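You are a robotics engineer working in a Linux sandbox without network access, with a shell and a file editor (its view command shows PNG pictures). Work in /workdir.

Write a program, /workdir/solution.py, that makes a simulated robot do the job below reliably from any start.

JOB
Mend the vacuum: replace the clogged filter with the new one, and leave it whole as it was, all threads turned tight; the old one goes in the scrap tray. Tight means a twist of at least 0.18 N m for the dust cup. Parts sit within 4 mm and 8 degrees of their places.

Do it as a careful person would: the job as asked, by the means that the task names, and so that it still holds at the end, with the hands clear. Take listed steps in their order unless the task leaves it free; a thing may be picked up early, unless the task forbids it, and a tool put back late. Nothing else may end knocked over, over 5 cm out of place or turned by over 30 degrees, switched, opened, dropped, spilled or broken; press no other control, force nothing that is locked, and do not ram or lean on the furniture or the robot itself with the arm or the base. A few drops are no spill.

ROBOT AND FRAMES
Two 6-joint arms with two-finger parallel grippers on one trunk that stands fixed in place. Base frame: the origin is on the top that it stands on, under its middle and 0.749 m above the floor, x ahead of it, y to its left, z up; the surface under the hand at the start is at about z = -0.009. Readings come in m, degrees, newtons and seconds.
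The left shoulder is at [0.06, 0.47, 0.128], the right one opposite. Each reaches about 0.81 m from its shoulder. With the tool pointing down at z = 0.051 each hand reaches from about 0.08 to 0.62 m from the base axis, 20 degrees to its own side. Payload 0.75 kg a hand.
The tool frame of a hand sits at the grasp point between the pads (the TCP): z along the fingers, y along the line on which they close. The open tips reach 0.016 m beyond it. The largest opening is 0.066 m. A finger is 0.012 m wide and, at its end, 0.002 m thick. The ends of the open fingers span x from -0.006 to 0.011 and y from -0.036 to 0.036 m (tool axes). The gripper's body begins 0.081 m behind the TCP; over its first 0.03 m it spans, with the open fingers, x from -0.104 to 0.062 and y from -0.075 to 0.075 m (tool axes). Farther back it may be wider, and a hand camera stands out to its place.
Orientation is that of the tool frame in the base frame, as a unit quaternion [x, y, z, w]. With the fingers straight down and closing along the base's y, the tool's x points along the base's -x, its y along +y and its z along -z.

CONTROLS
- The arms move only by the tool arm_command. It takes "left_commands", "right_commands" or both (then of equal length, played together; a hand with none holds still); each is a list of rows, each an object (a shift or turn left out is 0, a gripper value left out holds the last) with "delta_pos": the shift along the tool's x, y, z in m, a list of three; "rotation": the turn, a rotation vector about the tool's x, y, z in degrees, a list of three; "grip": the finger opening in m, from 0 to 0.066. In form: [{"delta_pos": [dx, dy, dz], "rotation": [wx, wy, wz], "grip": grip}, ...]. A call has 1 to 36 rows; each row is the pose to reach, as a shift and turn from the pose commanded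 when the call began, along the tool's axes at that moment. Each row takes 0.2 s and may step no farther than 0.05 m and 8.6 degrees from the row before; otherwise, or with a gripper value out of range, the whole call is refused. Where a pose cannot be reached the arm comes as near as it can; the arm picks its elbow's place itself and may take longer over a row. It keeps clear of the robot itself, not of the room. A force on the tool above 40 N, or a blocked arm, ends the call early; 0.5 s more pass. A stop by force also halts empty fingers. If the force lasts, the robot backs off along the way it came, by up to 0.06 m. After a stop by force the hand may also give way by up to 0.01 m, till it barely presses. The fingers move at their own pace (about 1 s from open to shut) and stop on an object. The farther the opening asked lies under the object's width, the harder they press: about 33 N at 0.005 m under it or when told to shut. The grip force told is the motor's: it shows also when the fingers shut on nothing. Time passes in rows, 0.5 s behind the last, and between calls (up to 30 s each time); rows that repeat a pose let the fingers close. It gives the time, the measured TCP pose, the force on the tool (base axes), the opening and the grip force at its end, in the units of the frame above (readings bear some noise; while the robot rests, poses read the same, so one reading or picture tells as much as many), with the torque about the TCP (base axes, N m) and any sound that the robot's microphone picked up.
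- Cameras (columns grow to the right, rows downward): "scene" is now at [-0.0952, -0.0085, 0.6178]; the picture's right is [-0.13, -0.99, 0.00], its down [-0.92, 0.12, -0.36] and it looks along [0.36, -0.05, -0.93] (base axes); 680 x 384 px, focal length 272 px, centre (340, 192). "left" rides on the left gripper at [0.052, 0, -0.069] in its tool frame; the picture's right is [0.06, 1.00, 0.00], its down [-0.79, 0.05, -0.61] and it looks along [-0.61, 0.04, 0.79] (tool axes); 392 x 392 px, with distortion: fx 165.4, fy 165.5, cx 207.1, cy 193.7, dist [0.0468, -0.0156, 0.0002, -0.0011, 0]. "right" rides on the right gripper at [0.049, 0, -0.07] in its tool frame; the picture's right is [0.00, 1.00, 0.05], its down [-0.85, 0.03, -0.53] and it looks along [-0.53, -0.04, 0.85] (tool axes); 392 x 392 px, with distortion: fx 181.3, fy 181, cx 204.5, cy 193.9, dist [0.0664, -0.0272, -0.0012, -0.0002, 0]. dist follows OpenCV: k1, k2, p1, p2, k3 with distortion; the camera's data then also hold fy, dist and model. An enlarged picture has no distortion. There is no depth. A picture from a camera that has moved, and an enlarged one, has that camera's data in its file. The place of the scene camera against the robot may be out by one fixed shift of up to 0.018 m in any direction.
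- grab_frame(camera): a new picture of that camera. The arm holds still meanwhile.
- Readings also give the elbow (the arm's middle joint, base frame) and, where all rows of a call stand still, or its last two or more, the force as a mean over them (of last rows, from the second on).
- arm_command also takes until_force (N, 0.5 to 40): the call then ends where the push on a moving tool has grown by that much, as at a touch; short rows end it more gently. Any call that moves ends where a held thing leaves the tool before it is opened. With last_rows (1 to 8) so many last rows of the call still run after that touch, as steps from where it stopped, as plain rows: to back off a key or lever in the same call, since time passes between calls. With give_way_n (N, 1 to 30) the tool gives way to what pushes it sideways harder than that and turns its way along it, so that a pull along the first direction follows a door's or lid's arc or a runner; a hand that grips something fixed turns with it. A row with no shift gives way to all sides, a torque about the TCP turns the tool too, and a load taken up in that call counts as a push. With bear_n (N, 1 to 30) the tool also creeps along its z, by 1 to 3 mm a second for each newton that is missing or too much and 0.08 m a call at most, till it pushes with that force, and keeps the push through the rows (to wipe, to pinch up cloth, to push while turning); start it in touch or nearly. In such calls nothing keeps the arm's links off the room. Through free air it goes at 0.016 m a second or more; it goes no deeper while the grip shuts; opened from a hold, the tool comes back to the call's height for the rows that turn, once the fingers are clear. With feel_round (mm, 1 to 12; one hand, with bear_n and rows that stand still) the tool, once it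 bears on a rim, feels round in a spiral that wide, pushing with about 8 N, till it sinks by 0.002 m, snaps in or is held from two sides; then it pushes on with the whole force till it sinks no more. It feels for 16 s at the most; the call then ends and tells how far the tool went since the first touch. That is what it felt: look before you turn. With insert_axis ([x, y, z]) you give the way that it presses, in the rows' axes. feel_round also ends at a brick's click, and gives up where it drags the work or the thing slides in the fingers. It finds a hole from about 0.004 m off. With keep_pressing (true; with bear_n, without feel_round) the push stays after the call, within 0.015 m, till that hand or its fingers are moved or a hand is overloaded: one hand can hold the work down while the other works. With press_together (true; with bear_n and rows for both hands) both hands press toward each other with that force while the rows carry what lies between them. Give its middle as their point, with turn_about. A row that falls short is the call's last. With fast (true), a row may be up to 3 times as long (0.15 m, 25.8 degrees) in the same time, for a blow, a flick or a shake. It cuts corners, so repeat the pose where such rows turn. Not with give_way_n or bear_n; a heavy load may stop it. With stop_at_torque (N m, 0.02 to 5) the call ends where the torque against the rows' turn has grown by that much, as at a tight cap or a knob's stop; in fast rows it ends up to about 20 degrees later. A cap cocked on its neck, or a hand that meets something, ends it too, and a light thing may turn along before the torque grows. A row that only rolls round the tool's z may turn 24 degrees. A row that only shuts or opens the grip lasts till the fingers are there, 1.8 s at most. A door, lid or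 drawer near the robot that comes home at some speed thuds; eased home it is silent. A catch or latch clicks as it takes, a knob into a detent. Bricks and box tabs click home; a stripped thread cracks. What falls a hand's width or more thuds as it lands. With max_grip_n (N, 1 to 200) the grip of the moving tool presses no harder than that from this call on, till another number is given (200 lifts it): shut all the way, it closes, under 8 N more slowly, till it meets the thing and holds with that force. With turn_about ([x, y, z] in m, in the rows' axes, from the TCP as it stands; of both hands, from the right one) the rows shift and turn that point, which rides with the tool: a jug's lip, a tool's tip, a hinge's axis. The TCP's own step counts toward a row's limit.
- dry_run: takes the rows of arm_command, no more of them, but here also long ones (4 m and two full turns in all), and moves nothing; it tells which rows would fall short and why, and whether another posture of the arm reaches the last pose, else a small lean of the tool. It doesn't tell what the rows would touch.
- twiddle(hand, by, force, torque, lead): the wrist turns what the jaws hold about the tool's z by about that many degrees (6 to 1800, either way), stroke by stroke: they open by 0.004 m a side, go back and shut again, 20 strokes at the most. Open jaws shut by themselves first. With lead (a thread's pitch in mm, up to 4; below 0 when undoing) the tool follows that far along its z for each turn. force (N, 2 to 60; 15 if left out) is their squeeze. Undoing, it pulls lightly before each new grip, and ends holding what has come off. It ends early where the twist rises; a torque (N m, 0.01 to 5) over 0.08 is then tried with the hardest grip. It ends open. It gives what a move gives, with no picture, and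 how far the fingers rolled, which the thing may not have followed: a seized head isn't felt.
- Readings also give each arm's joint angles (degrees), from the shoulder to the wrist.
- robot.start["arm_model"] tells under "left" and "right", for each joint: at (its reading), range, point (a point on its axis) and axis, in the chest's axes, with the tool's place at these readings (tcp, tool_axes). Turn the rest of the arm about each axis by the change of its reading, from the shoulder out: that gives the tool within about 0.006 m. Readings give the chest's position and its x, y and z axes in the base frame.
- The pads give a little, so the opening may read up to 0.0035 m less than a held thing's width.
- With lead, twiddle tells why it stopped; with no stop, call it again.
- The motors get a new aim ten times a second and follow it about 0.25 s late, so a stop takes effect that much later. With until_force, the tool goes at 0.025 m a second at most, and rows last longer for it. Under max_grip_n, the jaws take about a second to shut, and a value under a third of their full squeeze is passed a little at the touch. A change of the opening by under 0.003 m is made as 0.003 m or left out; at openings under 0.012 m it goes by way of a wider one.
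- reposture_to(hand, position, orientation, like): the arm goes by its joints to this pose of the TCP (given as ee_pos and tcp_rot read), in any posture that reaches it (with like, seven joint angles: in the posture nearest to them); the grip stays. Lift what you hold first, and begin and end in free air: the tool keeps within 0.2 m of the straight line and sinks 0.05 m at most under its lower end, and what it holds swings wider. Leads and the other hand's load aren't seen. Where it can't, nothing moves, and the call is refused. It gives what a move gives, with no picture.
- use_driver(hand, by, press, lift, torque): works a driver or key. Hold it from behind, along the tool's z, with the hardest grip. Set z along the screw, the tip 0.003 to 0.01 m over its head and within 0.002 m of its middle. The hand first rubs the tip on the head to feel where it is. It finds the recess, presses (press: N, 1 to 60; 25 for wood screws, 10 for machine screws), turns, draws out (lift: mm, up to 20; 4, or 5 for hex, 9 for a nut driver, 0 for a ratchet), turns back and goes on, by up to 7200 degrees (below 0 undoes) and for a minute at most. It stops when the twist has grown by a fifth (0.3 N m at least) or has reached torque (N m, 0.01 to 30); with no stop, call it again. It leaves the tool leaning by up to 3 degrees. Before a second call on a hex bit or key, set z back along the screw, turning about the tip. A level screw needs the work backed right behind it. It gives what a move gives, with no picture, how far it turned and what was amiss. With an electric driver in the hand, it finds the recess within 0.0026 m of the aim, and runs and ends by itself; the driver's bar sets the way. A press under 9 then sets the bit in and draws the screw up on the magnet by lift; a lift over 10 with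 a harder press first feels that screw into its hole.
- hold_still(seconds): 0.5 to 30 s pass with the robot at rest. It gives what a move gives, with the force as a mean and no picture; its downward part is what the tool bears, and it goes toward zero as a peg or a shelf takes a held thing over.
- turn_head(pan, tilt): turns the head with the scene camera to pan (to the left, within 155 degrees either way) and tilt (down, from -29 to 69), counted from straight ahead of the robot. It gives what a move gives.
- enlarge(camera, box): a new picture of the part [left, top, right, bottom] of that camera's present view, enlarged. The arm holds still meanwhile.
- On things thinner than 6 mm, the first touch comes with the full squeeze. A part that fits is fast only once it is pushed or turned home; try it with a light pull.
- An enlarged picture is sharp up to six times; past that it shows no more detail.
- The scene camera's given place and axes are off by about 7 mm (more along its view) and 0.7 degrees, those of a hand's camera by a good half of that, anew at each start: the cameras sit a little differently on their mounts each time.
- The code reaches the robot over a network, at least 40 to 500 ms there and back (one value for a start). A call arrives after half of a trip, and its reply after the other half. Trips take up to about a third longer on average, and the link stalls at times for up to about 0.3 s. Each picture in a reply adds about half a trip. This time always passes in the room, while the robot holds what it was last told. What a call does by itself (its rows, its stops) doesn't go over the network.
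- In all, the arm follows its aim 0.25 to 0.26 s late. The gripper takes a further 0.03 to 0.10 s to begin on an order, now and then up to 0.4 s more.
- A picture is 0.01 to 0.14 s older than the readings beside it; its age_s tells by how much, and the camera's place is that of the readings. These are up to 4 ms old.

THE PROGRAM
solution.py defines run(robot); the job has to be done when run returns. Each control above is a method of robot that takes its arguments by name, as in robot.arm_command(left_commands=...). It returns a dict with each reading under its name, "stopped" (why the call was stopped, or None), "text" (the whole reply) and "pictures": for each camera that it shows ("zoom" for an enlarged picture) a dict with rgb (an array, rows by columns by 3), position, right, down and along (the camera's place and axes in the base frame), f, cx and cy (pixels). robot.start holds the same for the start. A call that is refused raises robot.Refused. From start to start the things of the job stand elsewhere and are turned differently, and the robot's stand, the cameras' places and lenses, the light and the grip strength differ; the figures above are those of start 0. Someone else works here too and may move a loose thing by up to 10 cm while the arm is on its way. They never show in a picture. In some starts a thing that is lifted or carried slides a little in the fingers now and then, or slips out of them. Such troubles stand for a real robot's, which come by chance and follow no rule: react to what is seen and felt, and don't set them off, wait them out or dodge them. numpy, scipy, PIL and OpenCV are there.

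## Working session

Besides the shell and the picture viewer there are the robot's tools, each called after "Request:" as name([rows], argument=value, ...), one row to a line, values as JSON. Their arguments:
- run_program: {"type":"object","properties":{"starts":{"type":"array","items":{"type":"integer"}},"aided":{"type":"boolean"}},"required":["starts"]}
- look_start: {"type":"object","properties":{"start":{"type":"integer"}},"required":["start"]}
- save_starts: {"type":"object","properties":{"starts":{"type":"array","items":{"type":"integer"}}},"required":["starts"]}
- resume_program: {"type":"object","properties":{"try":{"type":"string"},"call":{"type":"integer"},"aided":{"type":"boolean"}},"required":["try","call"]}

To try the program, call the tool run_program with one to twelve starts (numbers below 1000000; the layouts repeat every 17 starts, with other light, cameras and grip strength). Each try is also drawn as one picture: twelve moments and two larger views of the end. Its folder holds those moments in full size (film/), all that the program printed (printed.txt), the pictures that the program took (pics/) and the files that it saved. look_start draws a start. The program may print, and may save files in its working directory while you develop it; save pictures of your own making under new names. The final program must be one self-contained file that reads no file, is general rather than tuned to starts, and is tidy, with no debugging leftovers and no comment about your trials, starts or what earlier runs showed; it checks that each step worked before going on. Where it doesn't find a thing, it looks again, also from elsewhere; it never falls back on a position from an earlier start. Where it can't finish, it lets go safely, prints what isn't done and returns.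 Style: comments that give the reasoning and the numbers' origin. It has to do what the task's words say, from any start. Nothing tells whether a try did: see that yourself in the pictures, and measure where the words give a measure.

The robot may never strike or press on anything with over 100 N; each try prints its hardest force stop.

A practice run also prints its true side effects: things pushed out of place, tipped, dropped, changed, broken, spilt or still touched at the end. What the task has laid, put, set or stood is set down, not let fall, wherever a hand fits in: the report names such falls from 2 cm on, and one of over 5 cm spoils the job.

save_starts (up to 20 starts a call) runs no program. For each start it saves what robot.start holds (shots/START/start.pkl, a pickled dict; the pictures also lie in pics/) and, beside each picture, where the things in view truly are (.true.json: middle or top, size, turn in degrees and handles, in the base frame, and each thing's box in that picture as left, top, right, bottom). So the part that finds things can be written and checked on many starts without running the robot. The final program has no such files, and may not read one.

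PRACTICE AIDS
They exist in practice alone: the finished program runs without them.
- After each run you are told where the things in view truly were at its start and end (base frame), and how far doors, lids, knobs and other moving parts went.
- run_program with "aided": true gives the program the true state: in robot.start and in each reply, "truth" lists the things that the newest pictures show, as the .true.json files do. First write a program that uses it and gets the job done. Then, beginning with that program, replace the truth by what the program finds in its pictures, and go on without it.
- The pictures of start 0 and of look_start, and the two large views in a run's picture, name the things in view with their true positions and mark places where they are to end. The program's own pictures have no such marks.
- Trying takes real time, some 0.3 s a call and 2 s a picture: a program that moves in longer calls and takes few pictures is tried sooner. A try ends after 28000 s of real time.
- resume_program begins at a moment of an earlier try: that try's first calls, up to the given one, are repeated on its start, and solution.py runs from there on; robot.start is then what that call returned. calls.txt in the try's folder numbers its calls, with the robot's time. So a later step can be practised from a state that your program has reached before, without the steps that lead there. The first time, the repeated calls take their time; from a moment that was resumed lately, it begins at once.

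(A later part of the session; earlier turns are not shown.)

```bash
cd /workdir && ls && wc -l src/*.py dev/*.py && cat src/a_geometry.py src/b_vision.py
```

```text
dev
mont.py
pics
runs
shots
solution.py
src
start0
  113 src/a_geometry.py
  335 src/b_vision.py
  261 src/c_arm.py
  179 src/d_bench.py
  206 src/e_plan.py
   17 dev/an2.py
    9 dev/an3.py
    8 dev/an4.py
   62 dev/an5.py
   13 dev/an6.py
   39 dev/arm.py
   24 dev/e1.py
   25 dev/e2.py
   12 dev/e3.py
   25 dev/e4.py
   11 dev/e5.py
   16 dev/e6.py
   14 dev/e7.py
   13 dev/e8.py
   11 dev/e9.py
   22 dev/kin.py
   69 dev/lib0.py
   20 dev/t1.py
   12 dev/t2.py
   18 dev/t3.py
   11 dev/t4.py
   22 dev/t5.py
   21 dev/tools.py
   85 dev/vis.py
 1673 total
"""Replace the clogged filter of a hand vacuum with a two-armed robot.

One hand (the holder) grips the vacuum's body from the side. The other (the
worker) comes from above: it unscrews the dust cup, lifts out the cage and the
clogged filter, fits the new filter, the cage and the cup, and screws the cup
tight. The old filter is then stood in the scrap tray.

All parts are solids of revolution, so they are located by fitting their
outlines to the edges in a picture. The arms are soft and their readings are
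some millimetres and degrees off, so every grasp and every insertion is aimed
with that hand's own camera from close by.

Units are metres and degrees, in the base frame, unless a comment says otherwise.
"""
from collections import namedtuple
from functools import cached_property

import cv2
import numpy as np
from scipy.spatial.transform import Rotation


class Trouble(Exception):
    """A step did not work."""


class Missing(Trouble):
    """A thing is not where it was: it has been moved or has left the fingers."""


# ---------------------------------------------------------------- geometry

AHEAD, LEFT, UP = np.eye(3)
FINGERS_DOWN = np.diag([-1.0, 1.0, -1.0])

# The arm's dimensions, taken from the joint axes in robot.start["arm_model"].
SHOULDER = {"left": np.array([0.06, 0.47, 0.128]), "right": np.array([0.06, -0.47, 0.128])}
UPPER_ARM, FOREARM, HAND = 0.30585, 0.3, 0.19975
ELBOW_CRANK = 11.228
JOINT_SIGNS = {"left": np.array([-1, 1, 1, -1, 1, -1]), "right": np.ones(6)}

# Where a part is: the middle of its lower end, and the direction to its top.
Pose = namedtuple("Pose", "foot axis")


def length(v):
    return np.linalg.norm(v, axis=-1)


def unit(v):
    return v / np.maximum(length(v), 1e-12)[..., None]


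def angle_between(a, b):
    return np.degrees(np.arctan2(length(np.cross(a, b)), a @ b))


def about(axis, degrees):
    """Rotation matrix (or an array of them) about a unit axis."""
    angle = np.radians(np.asarray(degrees, float))[..., None, None]
    skew = np.cross(np.eye(3), axis)
    return np.eye(3) + np.sin(angle) * skew + (1 - np.cos(angle)) * (skew @ skew)


def rotation_vector(frame):
    return np.degrees(Rotation.from_matrix(frame).as_rotvec())


def swing(a, b):
    """The smallest rotation that takes direction a to direction b."""
    return about(unit(np.cross(a, b)), angle_between(a, b))


def heading(v):
    return np.degrees(np.arctan2(v[..., 1], v[..., 0]))


def tool_frame(yaw, lean=0.0):
    """Fingers down and closing across the heading yaw, then leant to point along it."""
    return about(UP, yaw) @ about(LEFT, -np.asarray(lean)) @ FINGERS_DOWN


def linkage(side, q):
    """TCP, tool frame, wrist and elbow for joint angles q (or an array of them)."""
    q = np.moveaxis(q, -1, 0)
    waist = about(UP, q[0])
    elbow = SHOULDER[side] + UPPER_ARM * (waist @ about(LEFT, q[1] + ELBOW_CRANK))[..., 2]
    forearm = waist @ about(LEFT, q[1] + q[2])
    wrist = elbow + FOREARM * forearm[..., 2]
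    frame = forearm @ about(UP, q[3]) @ about(LEFT, q[4]) @ about(UP, q[5])
    return wrist + HAND * frame[..., 2], frame, wrist, elbow


def joint_angles(side, tcp, frame):
    """The inverse of linkage, with the elbow up and the forearm rolled by under 90 degrees."""
    wrist = tcp - HAND * frame[..., 2] - SHOULDER[side]
    span = np.clip(length(wrist), 0.02, UPPER_ARM + FOREARM - 1e-4)
    waist = heading(wrist)
    slope = np.degrees(np.arctan2(length(wrist[..., :2]), wrist[..., 2]))

    def corner(near, far):
        return np.degrees(np.arccos((near ** 2 + span ** 2 - far ** 2) / (2 * near * span)))

    shoulder = slope - corner(UPPER_ARM, FOREARM) - ELBOW_CRANK
    forearm = slope + corner(FOREARM, UPPER_ARM)
    rest = about(LEFT, -forearm) @ about(UP, -waist) @ frame
    roll = heading(rest[..., 2] * np.where(rest[..., :1, 2] < 0, -1, 1))
    rest = about(UP, -roll) @ rest
    pitch = np.degrees(np.arctan2(rest[..., 0, 2], rest[..., 2, 2]))
    twist = np.degrees(np.arctan2(rest[..., 1, 0], rest[..., 1, 1]))
    return np.stack([waist, shoulder, forearm - shoulder, roll, pitch, twist], -1)


# ---------------------------------------------------------------- the parts

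class Shape:
    """A solid of revolution, in millimetres at its nominal size, z up from its foot.

    profile: (radius, z) along its outside.  rings: (radius, z) of circles that
    show as edges.  walls: (radius, from z, to z) of cylinders whose silhouette
    shows.  paint: (colour, radius, z) of circles on its surface.
    """

    def __init__(self, profile, rings, walls, paint):
        self.profile, self.rings, self.walls, self.paint = profile, rings, walls, paint
        self.radius, self.height = np.max(profile, axis=0)

    def under(self, top, z):
        """This shape with another one slipped over it down to height z."""
        return Shape([p for p in self.profile if p[1] < z] + [(r, h + z) for r, h in top.profile],
                     self.rings + [(r, h + z) for r, h in top.rings],
                     self.walls + [(r, a + z, b + z) for r, a, b in top.walls],
                     self.paint + [(colour, r, h + z) for colour, r, h in top.paint])


# Measured in enlarged pictures. One scale factor for all of them is found at run time.
BODY = Shape(profile=[(25, 0), (25.8, 1.5), (25.8, 78), (24, 79.9), (22, 80), (22, 92)],
             rings=[(25.8, 2), (25.8, 78), (22, 80), (22, 92), (16.5, 92)],
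             walls=[(25.8, 4, 77)],
             paint=[("teal", 25.8, 50), ("teal", 25.8, 65)])
CUP = Shape(profile=[(25.8, 0), (25.8, 64), (8, 80), (7, 91), (9, 92), (9, 102)],
            rings=[(25.8, 0), (25.8, 14), (25.8, 61), (25.8, 64), (9, 102)],
            walls=[(25.8, 2, 60)],
            paint=[("grey", 17, 72.2), ("yellow", 3, 99)])
CAGE = Shape(profile=[(19.3, 0), (19.3, 41.5), (18, 43)],
             rings=[(19.3, 0), (19.3, 41.5)],
             walls=[(19.3, 2, 40)],
             paint=[])
FILTER = Shape(profile=[(15.9, 0), (15.9, 8), (15.2, 8.5), (15.2, 41.5), (15.9, 42), (15.9, 44.5), (14.4, 46)],
               rings=[(15.9, 0), (15.9, 42), (15.9, 44.5), (14.4, 46)],
               walls=[(15.9, 1, 8), (15.2, 12, 40)],
               paint=[("orange", 15.9, 4), ("grey", 6, 42)])
VACUUM = BODY.under(CUP, 80)


# ---------------------------------------------------------------- seeing

# A fitted pose, and the share of the outline that lies on edges of the picture.
Fit = namedtuple("Fit", "pose support")


class View:
    """A picture without distortion, and the camera that took it."""

    def __init__(self, picture, eye, axes):
        self.rgb = np.asarray(picture["rgb"], np.float32)
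        self.eye, self.axes = eye, axes
        self.focal = picture["f"]
        self.centre = np.array([picture["cx"], picture["cy"]]) - 0.5
        self.size = np.array(self.rgb.shape[1::-1])
        # The square root evens out the grain and brings out edges between dark things.
        self.tones = cv2.GaussianBlur(16 * np.sqrt(self.rgb + 8), (0, 0), 1.0)
        self.hsv = cv2.cvtColor(cv2.GaussianBlur(self.rgb / 255, (0, 0), 0.8), cv2.COLOR_RGB2HSV)

    def pixel(self, points):
        local = (points - self.eye) @ self.axes.T
        return self.centre + self.focal * local[..., :2] / np.maximum(local[..., 2:], 1e-3)

    def on_level(self, pixels, z):
        """Where the rays through these pixels meet the level z."""
        rays = (pixels - self.centre) / self.focal @ self.axes[:2] + self.axes[2]
        return self.eye + rays * (z - self.eye[2]) / np.minimum(rays[..., 2:], -1e-3)

    def shows(self, pixels):
        return ((pixels > 3) & (pixels < self.size - 4)).all(-1)

    def pick(self, layer, points):
        """A layer's values where these points show, and 0 outside the picture."""
        pixels = self.pixel(points)
        column, row = np.moveaxis(np.clip(np.rint(pixels), 0, self.size - 1).astype(int), -1, 0)
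        return layer[row, column] * self.shows(pixels)

    def box(self, points, radius):
        """The square of the picture that holds balls round these points, for enlarging."""
        pixels = self.pixel(points)
        margins = self.focal * radius / np.maximum((points - self.eye) @ self.axes[2], 0.03)[:, None]
        low, high = (pixels - margins).min(0), (pixels + margins).max(0)
        half = min((high - low).max() / 2, self.size.min() / 2 - 1)
        middle = np.clip((low + high) / 2, half, self.size - 1 - half)
        return [int(edge) + int(2 * half) * far for far in (0, 1) for edge in middle - half]

    def coloured(self, colour):
        """Mask of a colour; the limits are wide because light and colour cast vary."""
        hue, saturation, value = np.moveaxis(self.hsv, 2, 0)
        if colour == "grey":
            return saturation < 0.35
        middle, spread, least = {"teal": (183, 27, 0.4), "yellow": (45, 27, 0.2),
                                 "orange": (20, 28, 0.3), "red": (0, 32, 0.33)}[colour]
        return (abs((hue - middle + 180) % 360 - 180) < spread) & (saturation > least) & (value > 0.07)

    @cached_property
    def grain(self):
        """Edge directions as complex numbers: twice the angle, and a size that levels off at 1."""
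        dx, dy = (cv2.Sobel(self.tones, -1, *order) / 8 for order in ((1, 0), (0, 1)))
        power = (dx * dx + dy * dy).sum(2) + 6
        parts = np.dstack([(dx * dx - dy * dy).sum(2) / power, 2 * (dx * dy).sum(2) / power])
        return cv2.GaussianBlur(parts, (0, 0), 2) @ np.array([1, 1j], np.complex64)

    def trace(self, points, tangents):
        """Pixels of points on a curve, and the curve's normals in the picture."""
        pixels = self.pixel(points)
        along = unit(self.pixel(points + 1e-4 * tangents) - pixels)
        return pixels, along[..., ::-1] * [-1, 1]

    def nearest_edges(self, pixels, normals, reach):
        """For each pixel, how far along its normal the likeliest edge lies, and a weight 0..1."""
        steps = np.arange(-reach - 2, reach + 3)
        lines = pixels[:, None] + normals[:, None] * steps[:, None]
        sideways = (normals[:, ::-1] * [1, -1])[:, None]
        tones = np.mean([sample(self.tones, lines + shift * sideways) for shift in (-3, -1.5, 0, 1.5, 3)], 0)
        slope = length(tones[:, 2:] - tones[:, :-2]) / 2
        before, here, after, steps = slope[:, :-2], slope[:, 1:-1], slope[:, 2:], steps[2:-2]
        peak = (here >= before) & (here >= after)
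        merit = peak * here / (here + 4) * np.exp(-(steps / reach) ** 2)
        best = np.arange(len(pixels)), merit.argmax(1)
        before, here, after = before[best], here[best], after[best]
        fraction = np.clip(0.5 * (before - after) / np.minimum(before - 2 * here + after, -1e-6), -0.5, 0.5)
        return steps[best[1]] + fraction, peak[best] * here ** 2 / (here ** 2 + 4) * self.shows(pixels)


def camera_of(picture):
    """The given place of a picture's camera, and its axes (as rows) made square."""
    u, _, vt = np.linalg.svd(np.array([picture["right"], picture["down"], picture["along"]], float))
    return np.array(picture["position"], float), u @ vt


def sample(image, pixels):
    """The image's values at a 2-D array of pixels."""
    return cv2.remap(image, pixels.astype(np.float32), None, cv2.INTER_LINEAR, borderMode=cv2.BORDER_REPLICATE)


def blobs(mask, least):
    """The pixels of each patch in a mask, the largest patch first."""
    _, labels, stats, _ = cv2.connectedComponentsWithStats(mask.astype(np.uint8))
    order = 1 + np.argsort(-stats[1:, cv2.CC_STAT_AREA])
    return [np.argwhere(labels == i)[:, ::-1].astype(float) for i in order if stats[i, cv2.CC_STAT_AREA] >= least]


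def lattice(*ticks):
    return np.stack(np.meshgrid(*ticks, indexing="ij"), -1).reshape(-1, len(ticks))


def spread(reach, step):
    """Even steps to both sides of 0."""
    count = int(np.ceil(reach / step))
    return np.arange(-count, count + 1) * step


def edge_match(view, points, tangents, shifts):
    """For each shift of a curve, how well it runs along the picture's edges (-1..1)."""
    normals = view.trace(points, tangents)[1] @ [1, -1j]
    return (view.pick(view.grain, points + shifts[:, None]) * normals ** 2).real.mean(1)


def robust_step(slopes, gaps, weights, reach, stiffness, rest):
    """Least squares for slopes @ step = gaps that ignores outliers and is drawn toward rest.

    Neighbouring samples of an edge share their errors, so ten count as one.
    """
    step = np.zeros(len(rest))
    noise = max(0.5, reach / 4)
    for slack in (2, 2, 1, 1, 1, 1):
        trust = weights / (1 + ((gaps - slopes @ step) / (slack * noise)) ** 2) ** 2 / (10 * noise ** 2)
        step = np.linalg.solve(slopes.T @ (slopes * trust[:, None]) + np.diag(stiffness),
                               slopes.T @ (trust * gaps) + stiffness * rest)
    return step, np.mean(weights * (abs(gaps - slopes @ step) < 1.2))


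def straight_edges(segments, spacing):
    """Points and tangents along straight segments, short of their corners."""
    points, tangents = [], []
    for a, b in np.asarray(segments, float):
        count = int(length(b - a) / spacing)
        points += list(np.linspace(a, b, count + 2)[1:-1])
        tangents += [unit(b - a)] * count
    return np.array(points), np.array(tangents)


def true_camera(sights, reach, skew):
    """Correct a camera's given place and axes by known edges of the robot itself.

    sights: (view, points, tangents) for each picture, all from the same place.
    The camera may be off by reach and by skew degrees. Gives eye, axes and support.
    """
    view, points, _ = sights[0]
    eye, axes = view.eye, view.axes

    def seen_as(points, error):
        return eye + Rotation.from_rotvec(error[3:]).apply(points - eye - error[:3])

    step = 3 * np.median((points - eye) @ axes[2]) / view.focal
    shifts = lattice(spread(reach, step), spread(reach, step), spread(reach * 0.6, 2 * step)) @ axes
    match = sum(edge_match(v, p, t, -shifts) for v, p, t in sights)
    error = np.r_[shifts[match.argmax()], 0, 0, 0]
    stiffness = np.repeat([reach, np.radians(skew)], 3) ** -2
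    for window in (10, 7, 5, 4, 3, 3):
        slopes, edges = [], []
        for view, points, tangents in sights:
            pixels, normals = view.trace(seen_as(points, error), tangents)
            edges.append(view.nearest_edges(pixels, normals, window))
            nudged = [view.pixel(seen_as(points, error + 1e-5 * e)) for e in np.eye(6)]
            slopes.append(((nudged - pixels) * normals).sum(-1) / 1e-5)
        change, support = robust_step(np.hstack(slopes).T, *np.hstack(edges), window, stiffness, -error)
        error = error + change
    return eye + error[:3], axes @ Rotation.from_rotvec(error[3:]).as_matrix(), support


class Part:
    """A shape at its true size, with the means to find it in a picture."""

    def __init__(self, name, shape, scale, grasp_mm):
        self.name, self.shape, self.scale, self.grasp_mm = name, shape, scale, grasp_mm
        self.pose = None

    @property
    def mm(self):
        return self.scale * 1e-3

    @property
    def radius(self):
        return self.shape.radius * self.mm

    @property
    def height(self):
        return self.shape.height * self.mm

    @property
    def hover(self):
        """The TCP's height over the foot at which the fingertips pass 18 mm over the top."""
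        return self.height + 0.034

    def grasp_point(self, pose):
        return pose.foot + pose.axis * self.grasp_mm * self.mm

    def hides(self, pose, eye, points, swell=-0.15):
        """Which points lie behind this part, swollen by so many millimetres."""
        steps = np.geomspace(1.5, 250, 70)[:, None]
        rays = ((points - pose.foot) / self.mm)[:, None] + unit(eye - points)[:, None] * steps
        z = rays @ pose.axis
        radii, heights = np.transpose(self.shape.profile)
        return (length(rays - z[..., None] * pose.axis) < np.interp(z, heights, radii + swell, 0, 0)).any(1)

    def curve(self, pose, eye, marks):
        """Points and tangents of marks: rows of radius, z, angle from the eye's side, silhouette side."""
        radius, z, angle, edge = marks.T[..., None]
        toward = np.cross(np.cross(pose.axis, eye - pose.foot), pose.axis)
        grazing = np.arccos(np.minimum(radius * self.mm / (length(toward)[..., None] + 1e-9), 1))
        angle = angle + edge * grazing
        near, across = unit(toward), np.cross(pose.axis, unit(toward))
        points = pose.foot + self.mm * (z * pose.axis + radius * (np.cos(angle) * near + np.sin(angle) * across))
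        return points, np.where(edge != 0, edge * pose.axis, np.cos(angle) * across - np.sin(angle) * near)

    def outline(self, view, pose, screens=()):
        """Marks about 2 mm apart on the edges that neither the part nor the screens (thing, pose) hide."""
        marks = [(r, z, angle, 0) for r, z in self.shape.rings
                 for angle in np.linspace(-np.pi, np.pi, int(3.5 * r), endpoint=False)]
        marks += [(r, z, 0, edge) for r, low, high in self.shape.walls
                  for edge in (-1, 1) for z in np.arange(low, high, 2.0)]
        marks = np.array(marks)
        points, _ = self.curve(pose, view.eye, marks)
        seen = view.shows(view.pixel(points)) & ~self.hides(pose, view.eye, points)
        for screen, screen_pose in screens:
            seen &= ~screen.hides(screen_pose, view.eye, points, swell=0.7)
        return marks[seen]

    def search(self, view, pose, reach, depth, screens=()):
        """The shift of a pose that matches best: by reach across the line of sight, by depth along it."""
        marks = self.outline(view, pose, screens)[::2]
        if len(marks) < 10:
            return Fit(pose, 0.0)
        points, tangents = self.curve(pose, view.eye, marks)
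        sight = points.mean(0) - view.eye
        step = max(2.5 * (sight @ view.axes[2]) / view.focal, reach / 25)
        across = unit(np.cross(sight, view.axes[1]))
        shifts = lattice(spread(reach, step), spread(reach, step), spread(depth, 0.03 * length(sight)))
        shifts = shifts @ [across, np.cross(unit(sight), across), unit(sight)]
        match = edge_match(view, points, tangents, shifts)
        return Fit(Pose(pose.foot + shifts[match.argmax()], pose.axis), match.max())

    def refine(self, view, pose, tilt, slack, screens=(), windows=(10, 7, 5, 4, 3, 3, 2)):
        """Pull the outline onto the edges; tilt and slack say how far off the pose may be."""
        across = unit(np.cross(pose.axis, view.eye - pose.foot))
        sideways = np.array([across, np.cross(pose.axis, across)])

        def moved(change):
            axis = unit(pose.axis + change[3:] @ sideways)
            return Pose(pose.foot + change[:3] + (pose.axis - axis) * self.height / 2, axis)

        change = np.zeros(5)
        stiffness = np.array([slack] * 3 + [np.radians(tilt)] * 2) ** -2
        for window in windows:
            marks = self.outline(view, moved(change), screens)
            if len(marks) < 20:
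                return Fit(pose, 0.0)
            pixels, normals = view.trace(*self.curve(moved(change), view.eye, marks))
            nudged = [view.pixel(self.curve(moved(change + 1e-5 * e), view.eye, marks)[0]) for e in np.eye(5)]
            slopes = ((nudged - pixels) * normals).sum(-1).T / 1e-5
            step, support = robust_step(slopes, *view.nearest_edges(pixels, normals, window), window,
                                        stiffness, -change)
            change = change + step
        return Fit(moved(change), support)

    def locate(self, view, pose, reach, tilt, depth=None, screens=()):
        """The part's fit near a pose that may be off by reach, tilt and depth, or None if it is not there."""
        depth = reach if depth is None else depth
        across = unit(np.cross(pose.axis, view.eye - pose.foot))
        step = 0.007 / self.height  # radians; what is left between such steps, refine takes up
        leans = lattice(*[spread(max(np.radians(tilt) - step / 2, 0), step)] * 2)
        axes = unit(pose.axis + leans @ [across, np.cross(pose.axis, across)])
        guesses = [self.search(view, Pose(self.grasp_point(pose) - axis * self.grasp_mm * self.mm, axis),
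                               reach, depth, screens) for axis in axes]
        guesses.sort(key=lambda guess: -guess.support)
        fit = max((self.refine(view, guess.pose, tilt, max(reach, depth), screens) for guess in guesses[:3]),
                  key=lambda fit: fit.support)
        coloured = self.colour_match(view, fit.pose.foot[None], fit.pose.axis)[0] > 0.3
        return fit if fit.support > 0.45 and coloured else None

    def colour_match(self, view, feet, axis):
        """For each of these places, the share of right colour, of the colour that does worst."""
        shares = [np.ones(len(feet))]
        for colour in {entry[0] for entry in self.shape.paint}:
            marks = np.array([(r, z, angle, 0) for name, r, z in self.shape.paint if name == colour
                              for angle in np.linspace(-0.9, 0.9, 5)])
            points, _ = self.curve(Pose(feet[:, None], axis), view.eye, marks)
            shares.append(view.pick(view.coloured(colour), points).mean(1))
        return np.min(shares, 0)
```

```bash
cd /workdir && cat src/c_arm.py
```

```text
# ---------------------------------------------------------------- the arms

WIDE_OPEN = 0.066
FINGERTIP = 0.016  # beyond the TCP
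TABLE = -0.006  # first guess at the table's level; the hands measure it

# Friction and weight make each joint stand still until its command leads it by
# this much: first row when it is to turn down, second row when up. Measured by
# moving the joints to and fro at a middling reach.
LEAD = np.array([[-0.17, -2.0, -0.75, -0.22, -0.52, -0.15], [0.17, -0.05, 0.1, 0.22, 0.1, 0.15]])

# Three straight edges of a finger, in the tool frame with y counted from the pad:
# its tip, its inner far edge and its outer near edge. Fitted to hand camera pictures.
FINGER_EDGES = 1e-3 * np.array([[(8.5, -0.1, 16.6), (-1.5, -0.1, 16.6)],
                                [(-1.5, -0.1, 16.6), (-14.9, 3.64, -20.4)],
                                [(8.5, 1.69, 16.6), (12.4, 10.69, -3.4)]])

# Balls (x, y, z, radius) that cover a finger, and the rail, camera, bracket and wrist of a hand.
FINGER_BALLS = np.array([(0.003, 0.002, 0.008, 0.008), (0.001, 0.006, -0.012, 0.014), (-0.002, 0.012, -0.045, 0.023)])
HAND_BALLS = np.array([(0, y, -0.097, 0.028) for y in (-0.055, -0.02, 0.02, 0.055)]
                      + [(0.048, 0, -0.078, 0.025), (-0.083, 0, -0.115, 0.028), (-0.045, 0, -0.13, 0.03),
                         (0, 0, -0.14, 0.04), (0, 0, -0.2, 0.045)])


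class Link:
    """The robot's controls, and the latest readings that they gave."""

    def __init__(self, robot):
        self.robot = robot
        self.note(robot.start)

    def note(self, reply):
        self.readings = reply
        self.poses = {side: (np.array(reply[side + "_ee_pos"], float),
                             Rotation.from_quat(reply[side + "_tcp_rot"]).as_matrix()) for side in SHOULDER}

    def call(self, control, **arguments):
        try:
            reply = getattr(self.robot, control)(**arguments)
        except self.robot.Refused as refusal:
            raise Trouble(f"{control} was refused: {refusal}") from refusal
        if "left_ee_pos" in reply:
            self.note(reply)
        return reply


def eased(rows):
    """Fractions of a move that starts and ends gently and is nowhere faster than 1 / rows."""
    t = np.linspace(0, 1, int(1.5 * rows) + 4)[1:]
    return t * t * (3 - 2 * t)


class Arm:
    """One arm with its camera. Its poses are corrected for the tilt that its readings miss."""

    def __init__(self, link, side):
        self.link, self.side = link, side
        self.aim = self.joints()  # the joint angles that are commanded now
        self.lead = LEAD.copy()
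        self.tilt = np.eye(3)  # from the read tool frame to the true one, in axes that turn with the waist
        self.table = TABLE
        self.load = None  # the part in the fingers
        self.hold = None  # its pose in the tool frame
        picture = link.robot.start["pictures"][side]
        (eye, axes), (tcp, frame) = camera_of(picture), link.poses[side]
        self.mount = View(picture, (eye - tcp) @ frame, axes @ frame)  # the camera as given, in the tool frame
        self.eye, self.axes = self.mount.eye, self.mount.axes  # and as calibrated

    def reading(self, name):
        return self.link.readings[f"{self.side}_{name}"]

    def bearing(self, point):
        return heading(point - SHOULDER[self.side])

    def tilt_at(self, tcp):
        return about(UP, self.bearing(tcp)) @ self.tilt @ about(UP, -self.bearing(tcp))

    def pose(self):
        tcp, frame = self.link.poses[self.side]
        return tcp, self.tilt_at(tcp) @ frame

    def joints(self):
        return joint_angles(self.side, *self.link.poses[self.side])

    def joints_for(self, tcp, frame):
        return joint_angles(self.side, tcp, np.swapaxes(self.tilt_at(tcp), -1, -2) @ frame)

    def balls(self, q, opening):
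        """Centres and radii of balls that cover hand and forearm, for each row of joint angles."""
        tcp, frame, wrist, elbow = linkage(self.side, q)
        finger = FINGER_BALLS + [0, opening / 2, 0, 0]
        balls = np.vstack([finger, finger * [1, -1, 1, 1], HAND_BALLS])
        forearm = wrist[:, None] + np.linspace(0.15, 1, 7)[:, None] * (elbow - wrist)[:, None]
        centres = tcp[:, None] + balls[:, :3] @ np.swapaxes(frame, 1, 2)
        return np.concatenate([centres, forearm], 1), np.r_[balls[:, 3], np.full(7, 0.035)]

    # Moving

    def line(self, start, end, pace=0.025, turn=7.5):
        """Joint angles along a straight move, by at most pace and turn a row."""
        twist = rotation_vector(start[1].T @ end[1])
        t = eased(max(length(end[0] - start[0]) / pace, length(twist) / turn))
        return self.joints_for(start[0] + t[:, None] * (end[0] - start[0]),
                               start[1] @ about(unit(twist), t * length(twist)))

    def send(self, aims, **options):
        """Command these joint angles one after another. Gives why the arm stopped early, or None."""
        for first in range(0, len(aims), 36):
            tcp, frame = linkage(self.side, self.aim)[:2]
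            batch = np.array(aims[first:first + 36])
            rows = [{"delta_pos": ((p - tcp) @ frame).round(7).tolist(),
                     "rotation": rotation_vector(frame.T @ f).round(5).tolist()}
                    for p, f in zip(*linkage(self.side, batch)[:2])]
            reply = self.link.call("arm_command", **{self.side + "_commands": rows}, **options)
            self.aim = batch[-1]
            if reply["stopped"] or "out of reach" in reply["text"]:
                self.aim = self.joints()
                return reply["stopped"] or "out of reach"
        return None

    def leading(self, path):
        """Commands that lead a path by just what each joint needs to follow it."""
        lead, aims = self.aim - self.joints(), []
        for before, q in zip([self.joints(), *path], path):
            needed = np.where(q > before, self.lead[1], self.lead[0])
            lead = lead + (needed - lead) * np.minimum(abs(q - before) / 0.04, 1)
            aims.append(q + lead)
        return aims

    def follow(self, path):
        stopped = self.send(self.leading(path))
        if stopped:
            self.relax()
        if self.load and self.reading("width") < 1.5 * self.load.radius:
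            raise Missing(f"the {self.load.name} slipped out of the fingers")
        if stopped:
            raise Trouble(f"the {self.side} arm was stopped: {stopped}")

    def go(self, tcp, frame, pace=0.02):
        self.follow(self.line(self.pose(), (tcp, frame), pace))

    def shift(self, way, pace=0.02):
        tcp, frame = self.pose()
        self.go(tcp + way, frame, pace)

    def settle(self, tcp, frame, within=0.0006):
        """Go to a pose in free air, learning from each miss what lead the joints need here."""
        for _ in range(5):
            miss = tcp - self.pose()[0]
            if length(miss * [1, 1, 0.4]) < within and length(rotation_vector(frame.T @ self.pose()[1])) < 0.5:
                return
            wanted = self.joints_for(tcp, frame)
            turn = wanted - self.joints()
            self.go(tcp, frame, pace=0.01)
            short = np.clip(wanted - self.joints(), -0.25, 0.25)
            self.lead += 0.7 * short * [turn < -0.08, turn > 0.08]

    def reposture(self, tcp, frame):
        """Go by the joints, which can pass the wrist's straight position."""
        aim = self.joints_for(tcp, frame) + LEAD.mean(0)
        tcp, frame = linkage(self.side, aim)[:2]
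        reply = self.link.call("reposture_to", hand=self.side, position=tcp.tolist(),
                               orientation=Rotation.from_matrix(frame).as_quat().tolist(),
                               like=np.insert(aim * JOINT_SIGNS[self.side], 2, 0).tolist())
        self.aim = aim
        if reply["stopped"]:
            self.aim = self.joints()
            raise Trouble(f"the {self.side} arm was stopped: {reply['stopped']}")

    def relax(self):
        """Command the present pose, so that no joint pulls and the command is known exactly."""
        self.reposture(*self.pose())

    def press_down(self, most):
        """Sink in small steps until the arm stays behind its command. False if it met nothing.

        The arm gives about 1 mm for 3 N, so it ends up pressing with some 5 to 10 N.
        """
        step = 0.0025
        tcp, frame = self.pose()
        self.go(tcp - UP * step, frame)
        lead = self.aim - self.joints_for(tcp - UP * step, frame)
        for depth in np.arange(2 * step, most + 2 * step, step):
            before = self.pose()[0][2]
            if self.send([self.joints_for(tcp - UP * depth, frame) + lead]):
                self.relax()
                return True
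            now = self.pose()[0][2]
            if before - now < 0.5 * step and now > tcp[2] - depth + 0.0015:
                return True
        return False

    def grip(self, opening):
        self.link.call("arm_command", **{self.side + "_commands": [{"grip": float(opening)}]})

    # Carrying

    def carry(self, part, pose):
        tcp, frame = self.pose()
        self.load, self.hold = part, Pose((pose.foot - tcp) @ frame, pose.axis @ frame)

    def load_pose(self):
        tcp, frame = self.pose()
        return Pose(tcp + frame @ self.hold.foot, frame @ self.hold.axis)

    def pose_to_put(self, goal, frame):
        """The hand's pose, turned as little as can be from frame, that puts the load at goal."""
        frame = swing(frame @ self.hold.axis, goal.axis) @ frame
        return goal.foot - frame @ self.hold.foot, frame

    # Looking

    def look(self, points, radius):
        """An enlarged view round some points. A picture lags the readings, so the arm must be at rest."""
        for _ in range(4):
            tcp, frame = self.pose()
            box = self.mount.box((points - tcp) @ frame + self.mount.eye - self.eye, radius)
            picture = self.link.call("enlarge", camera=self.side, box=box)["pictures"]["zoom"]
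            eye, axes = camera_of(picture)
            frame = axes.T @ self.mount.axes
            self.link.poses[self.side] = eye - frame @ self.mount.eye, frame
            if length(self.pose()[0] - tcp) < 0.0004:
                break
        tcp, frame = self.pose()
        return View(picture, tcp + frame @ self.eye, self.axes @ frame.T)

    def hides(self, pose, eye, points, swell):
        """Which points lie behind the fingers, taken as pyramids with the slopes of FINGER_EDGES."""
        eye, points = (eye - pose[0]) @ pose[1], (points - pose[0]) @ pose[1]
        back = np.geomspace(0.001, 0.065, 30)
        along = (FINGERTIP + 0.002 - back - eye[2]) / np.maximum(points[:, 2:] - eye[2], 1e-3)
        x, y, _ = np.moveaxis(eye + along[..., None] * (points - eye)[:, None], 2, 0)
        y, swell = abs(y) - self.reading("width") / 2, swell * 1e-3
        inside = (x > -0.0015 - 0.36 * back - swell) & (x < 0.0085 + 0.2 * back + swell)
        inside &= (y > -swell) & (y < 0.002 + 0.45 * back + swell)
        return (inside & (along < 0.9)).any(1)

    def calibrate(self):
        """Find where the camera truly sits from the fingers, seen at two openings."""
        sights = []
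        for opening in (0.03, WIDE_OPEN):
            self.grip(opening)
            view = self.look([self.pose()[0]], 0.055)
            view.eye, view.axes = self.mount.eye, self.mount.axes
            finger = FINGER_EDGES + LEFT * self.reading("width") / 2
            sights.append((view, *straight_edges(np.vstack([finger, finger * [1, -1, 1]]), 0.0015)))
        eye, axes, support = true_camera(sights, reach=0.012, skew=0.3)
        if support > 0.7:
            self.eye, self.axes = eye, axes
        return support > 0.7

    def plumb(self, view, pose):
        """Take a part that stands on the table as a plumb line: right the hand's frame, the view and the pose."""
        tcp, turn = self.pose()[0], swing(pose.axis, UP)
        self.tilt = about(UP, -self.bearing(tcp)) @ turn @ about(UP, self.bearing(tcp)) @ self.tilt
        view.eye, view.axes = tcp + turn @ (view.eye - tcp), view.axes @ turn.T
        foot = tcp + turn @ (pose.foot - tcp)
        self.table = foot[2]
        return Pose(foot, UP)
```

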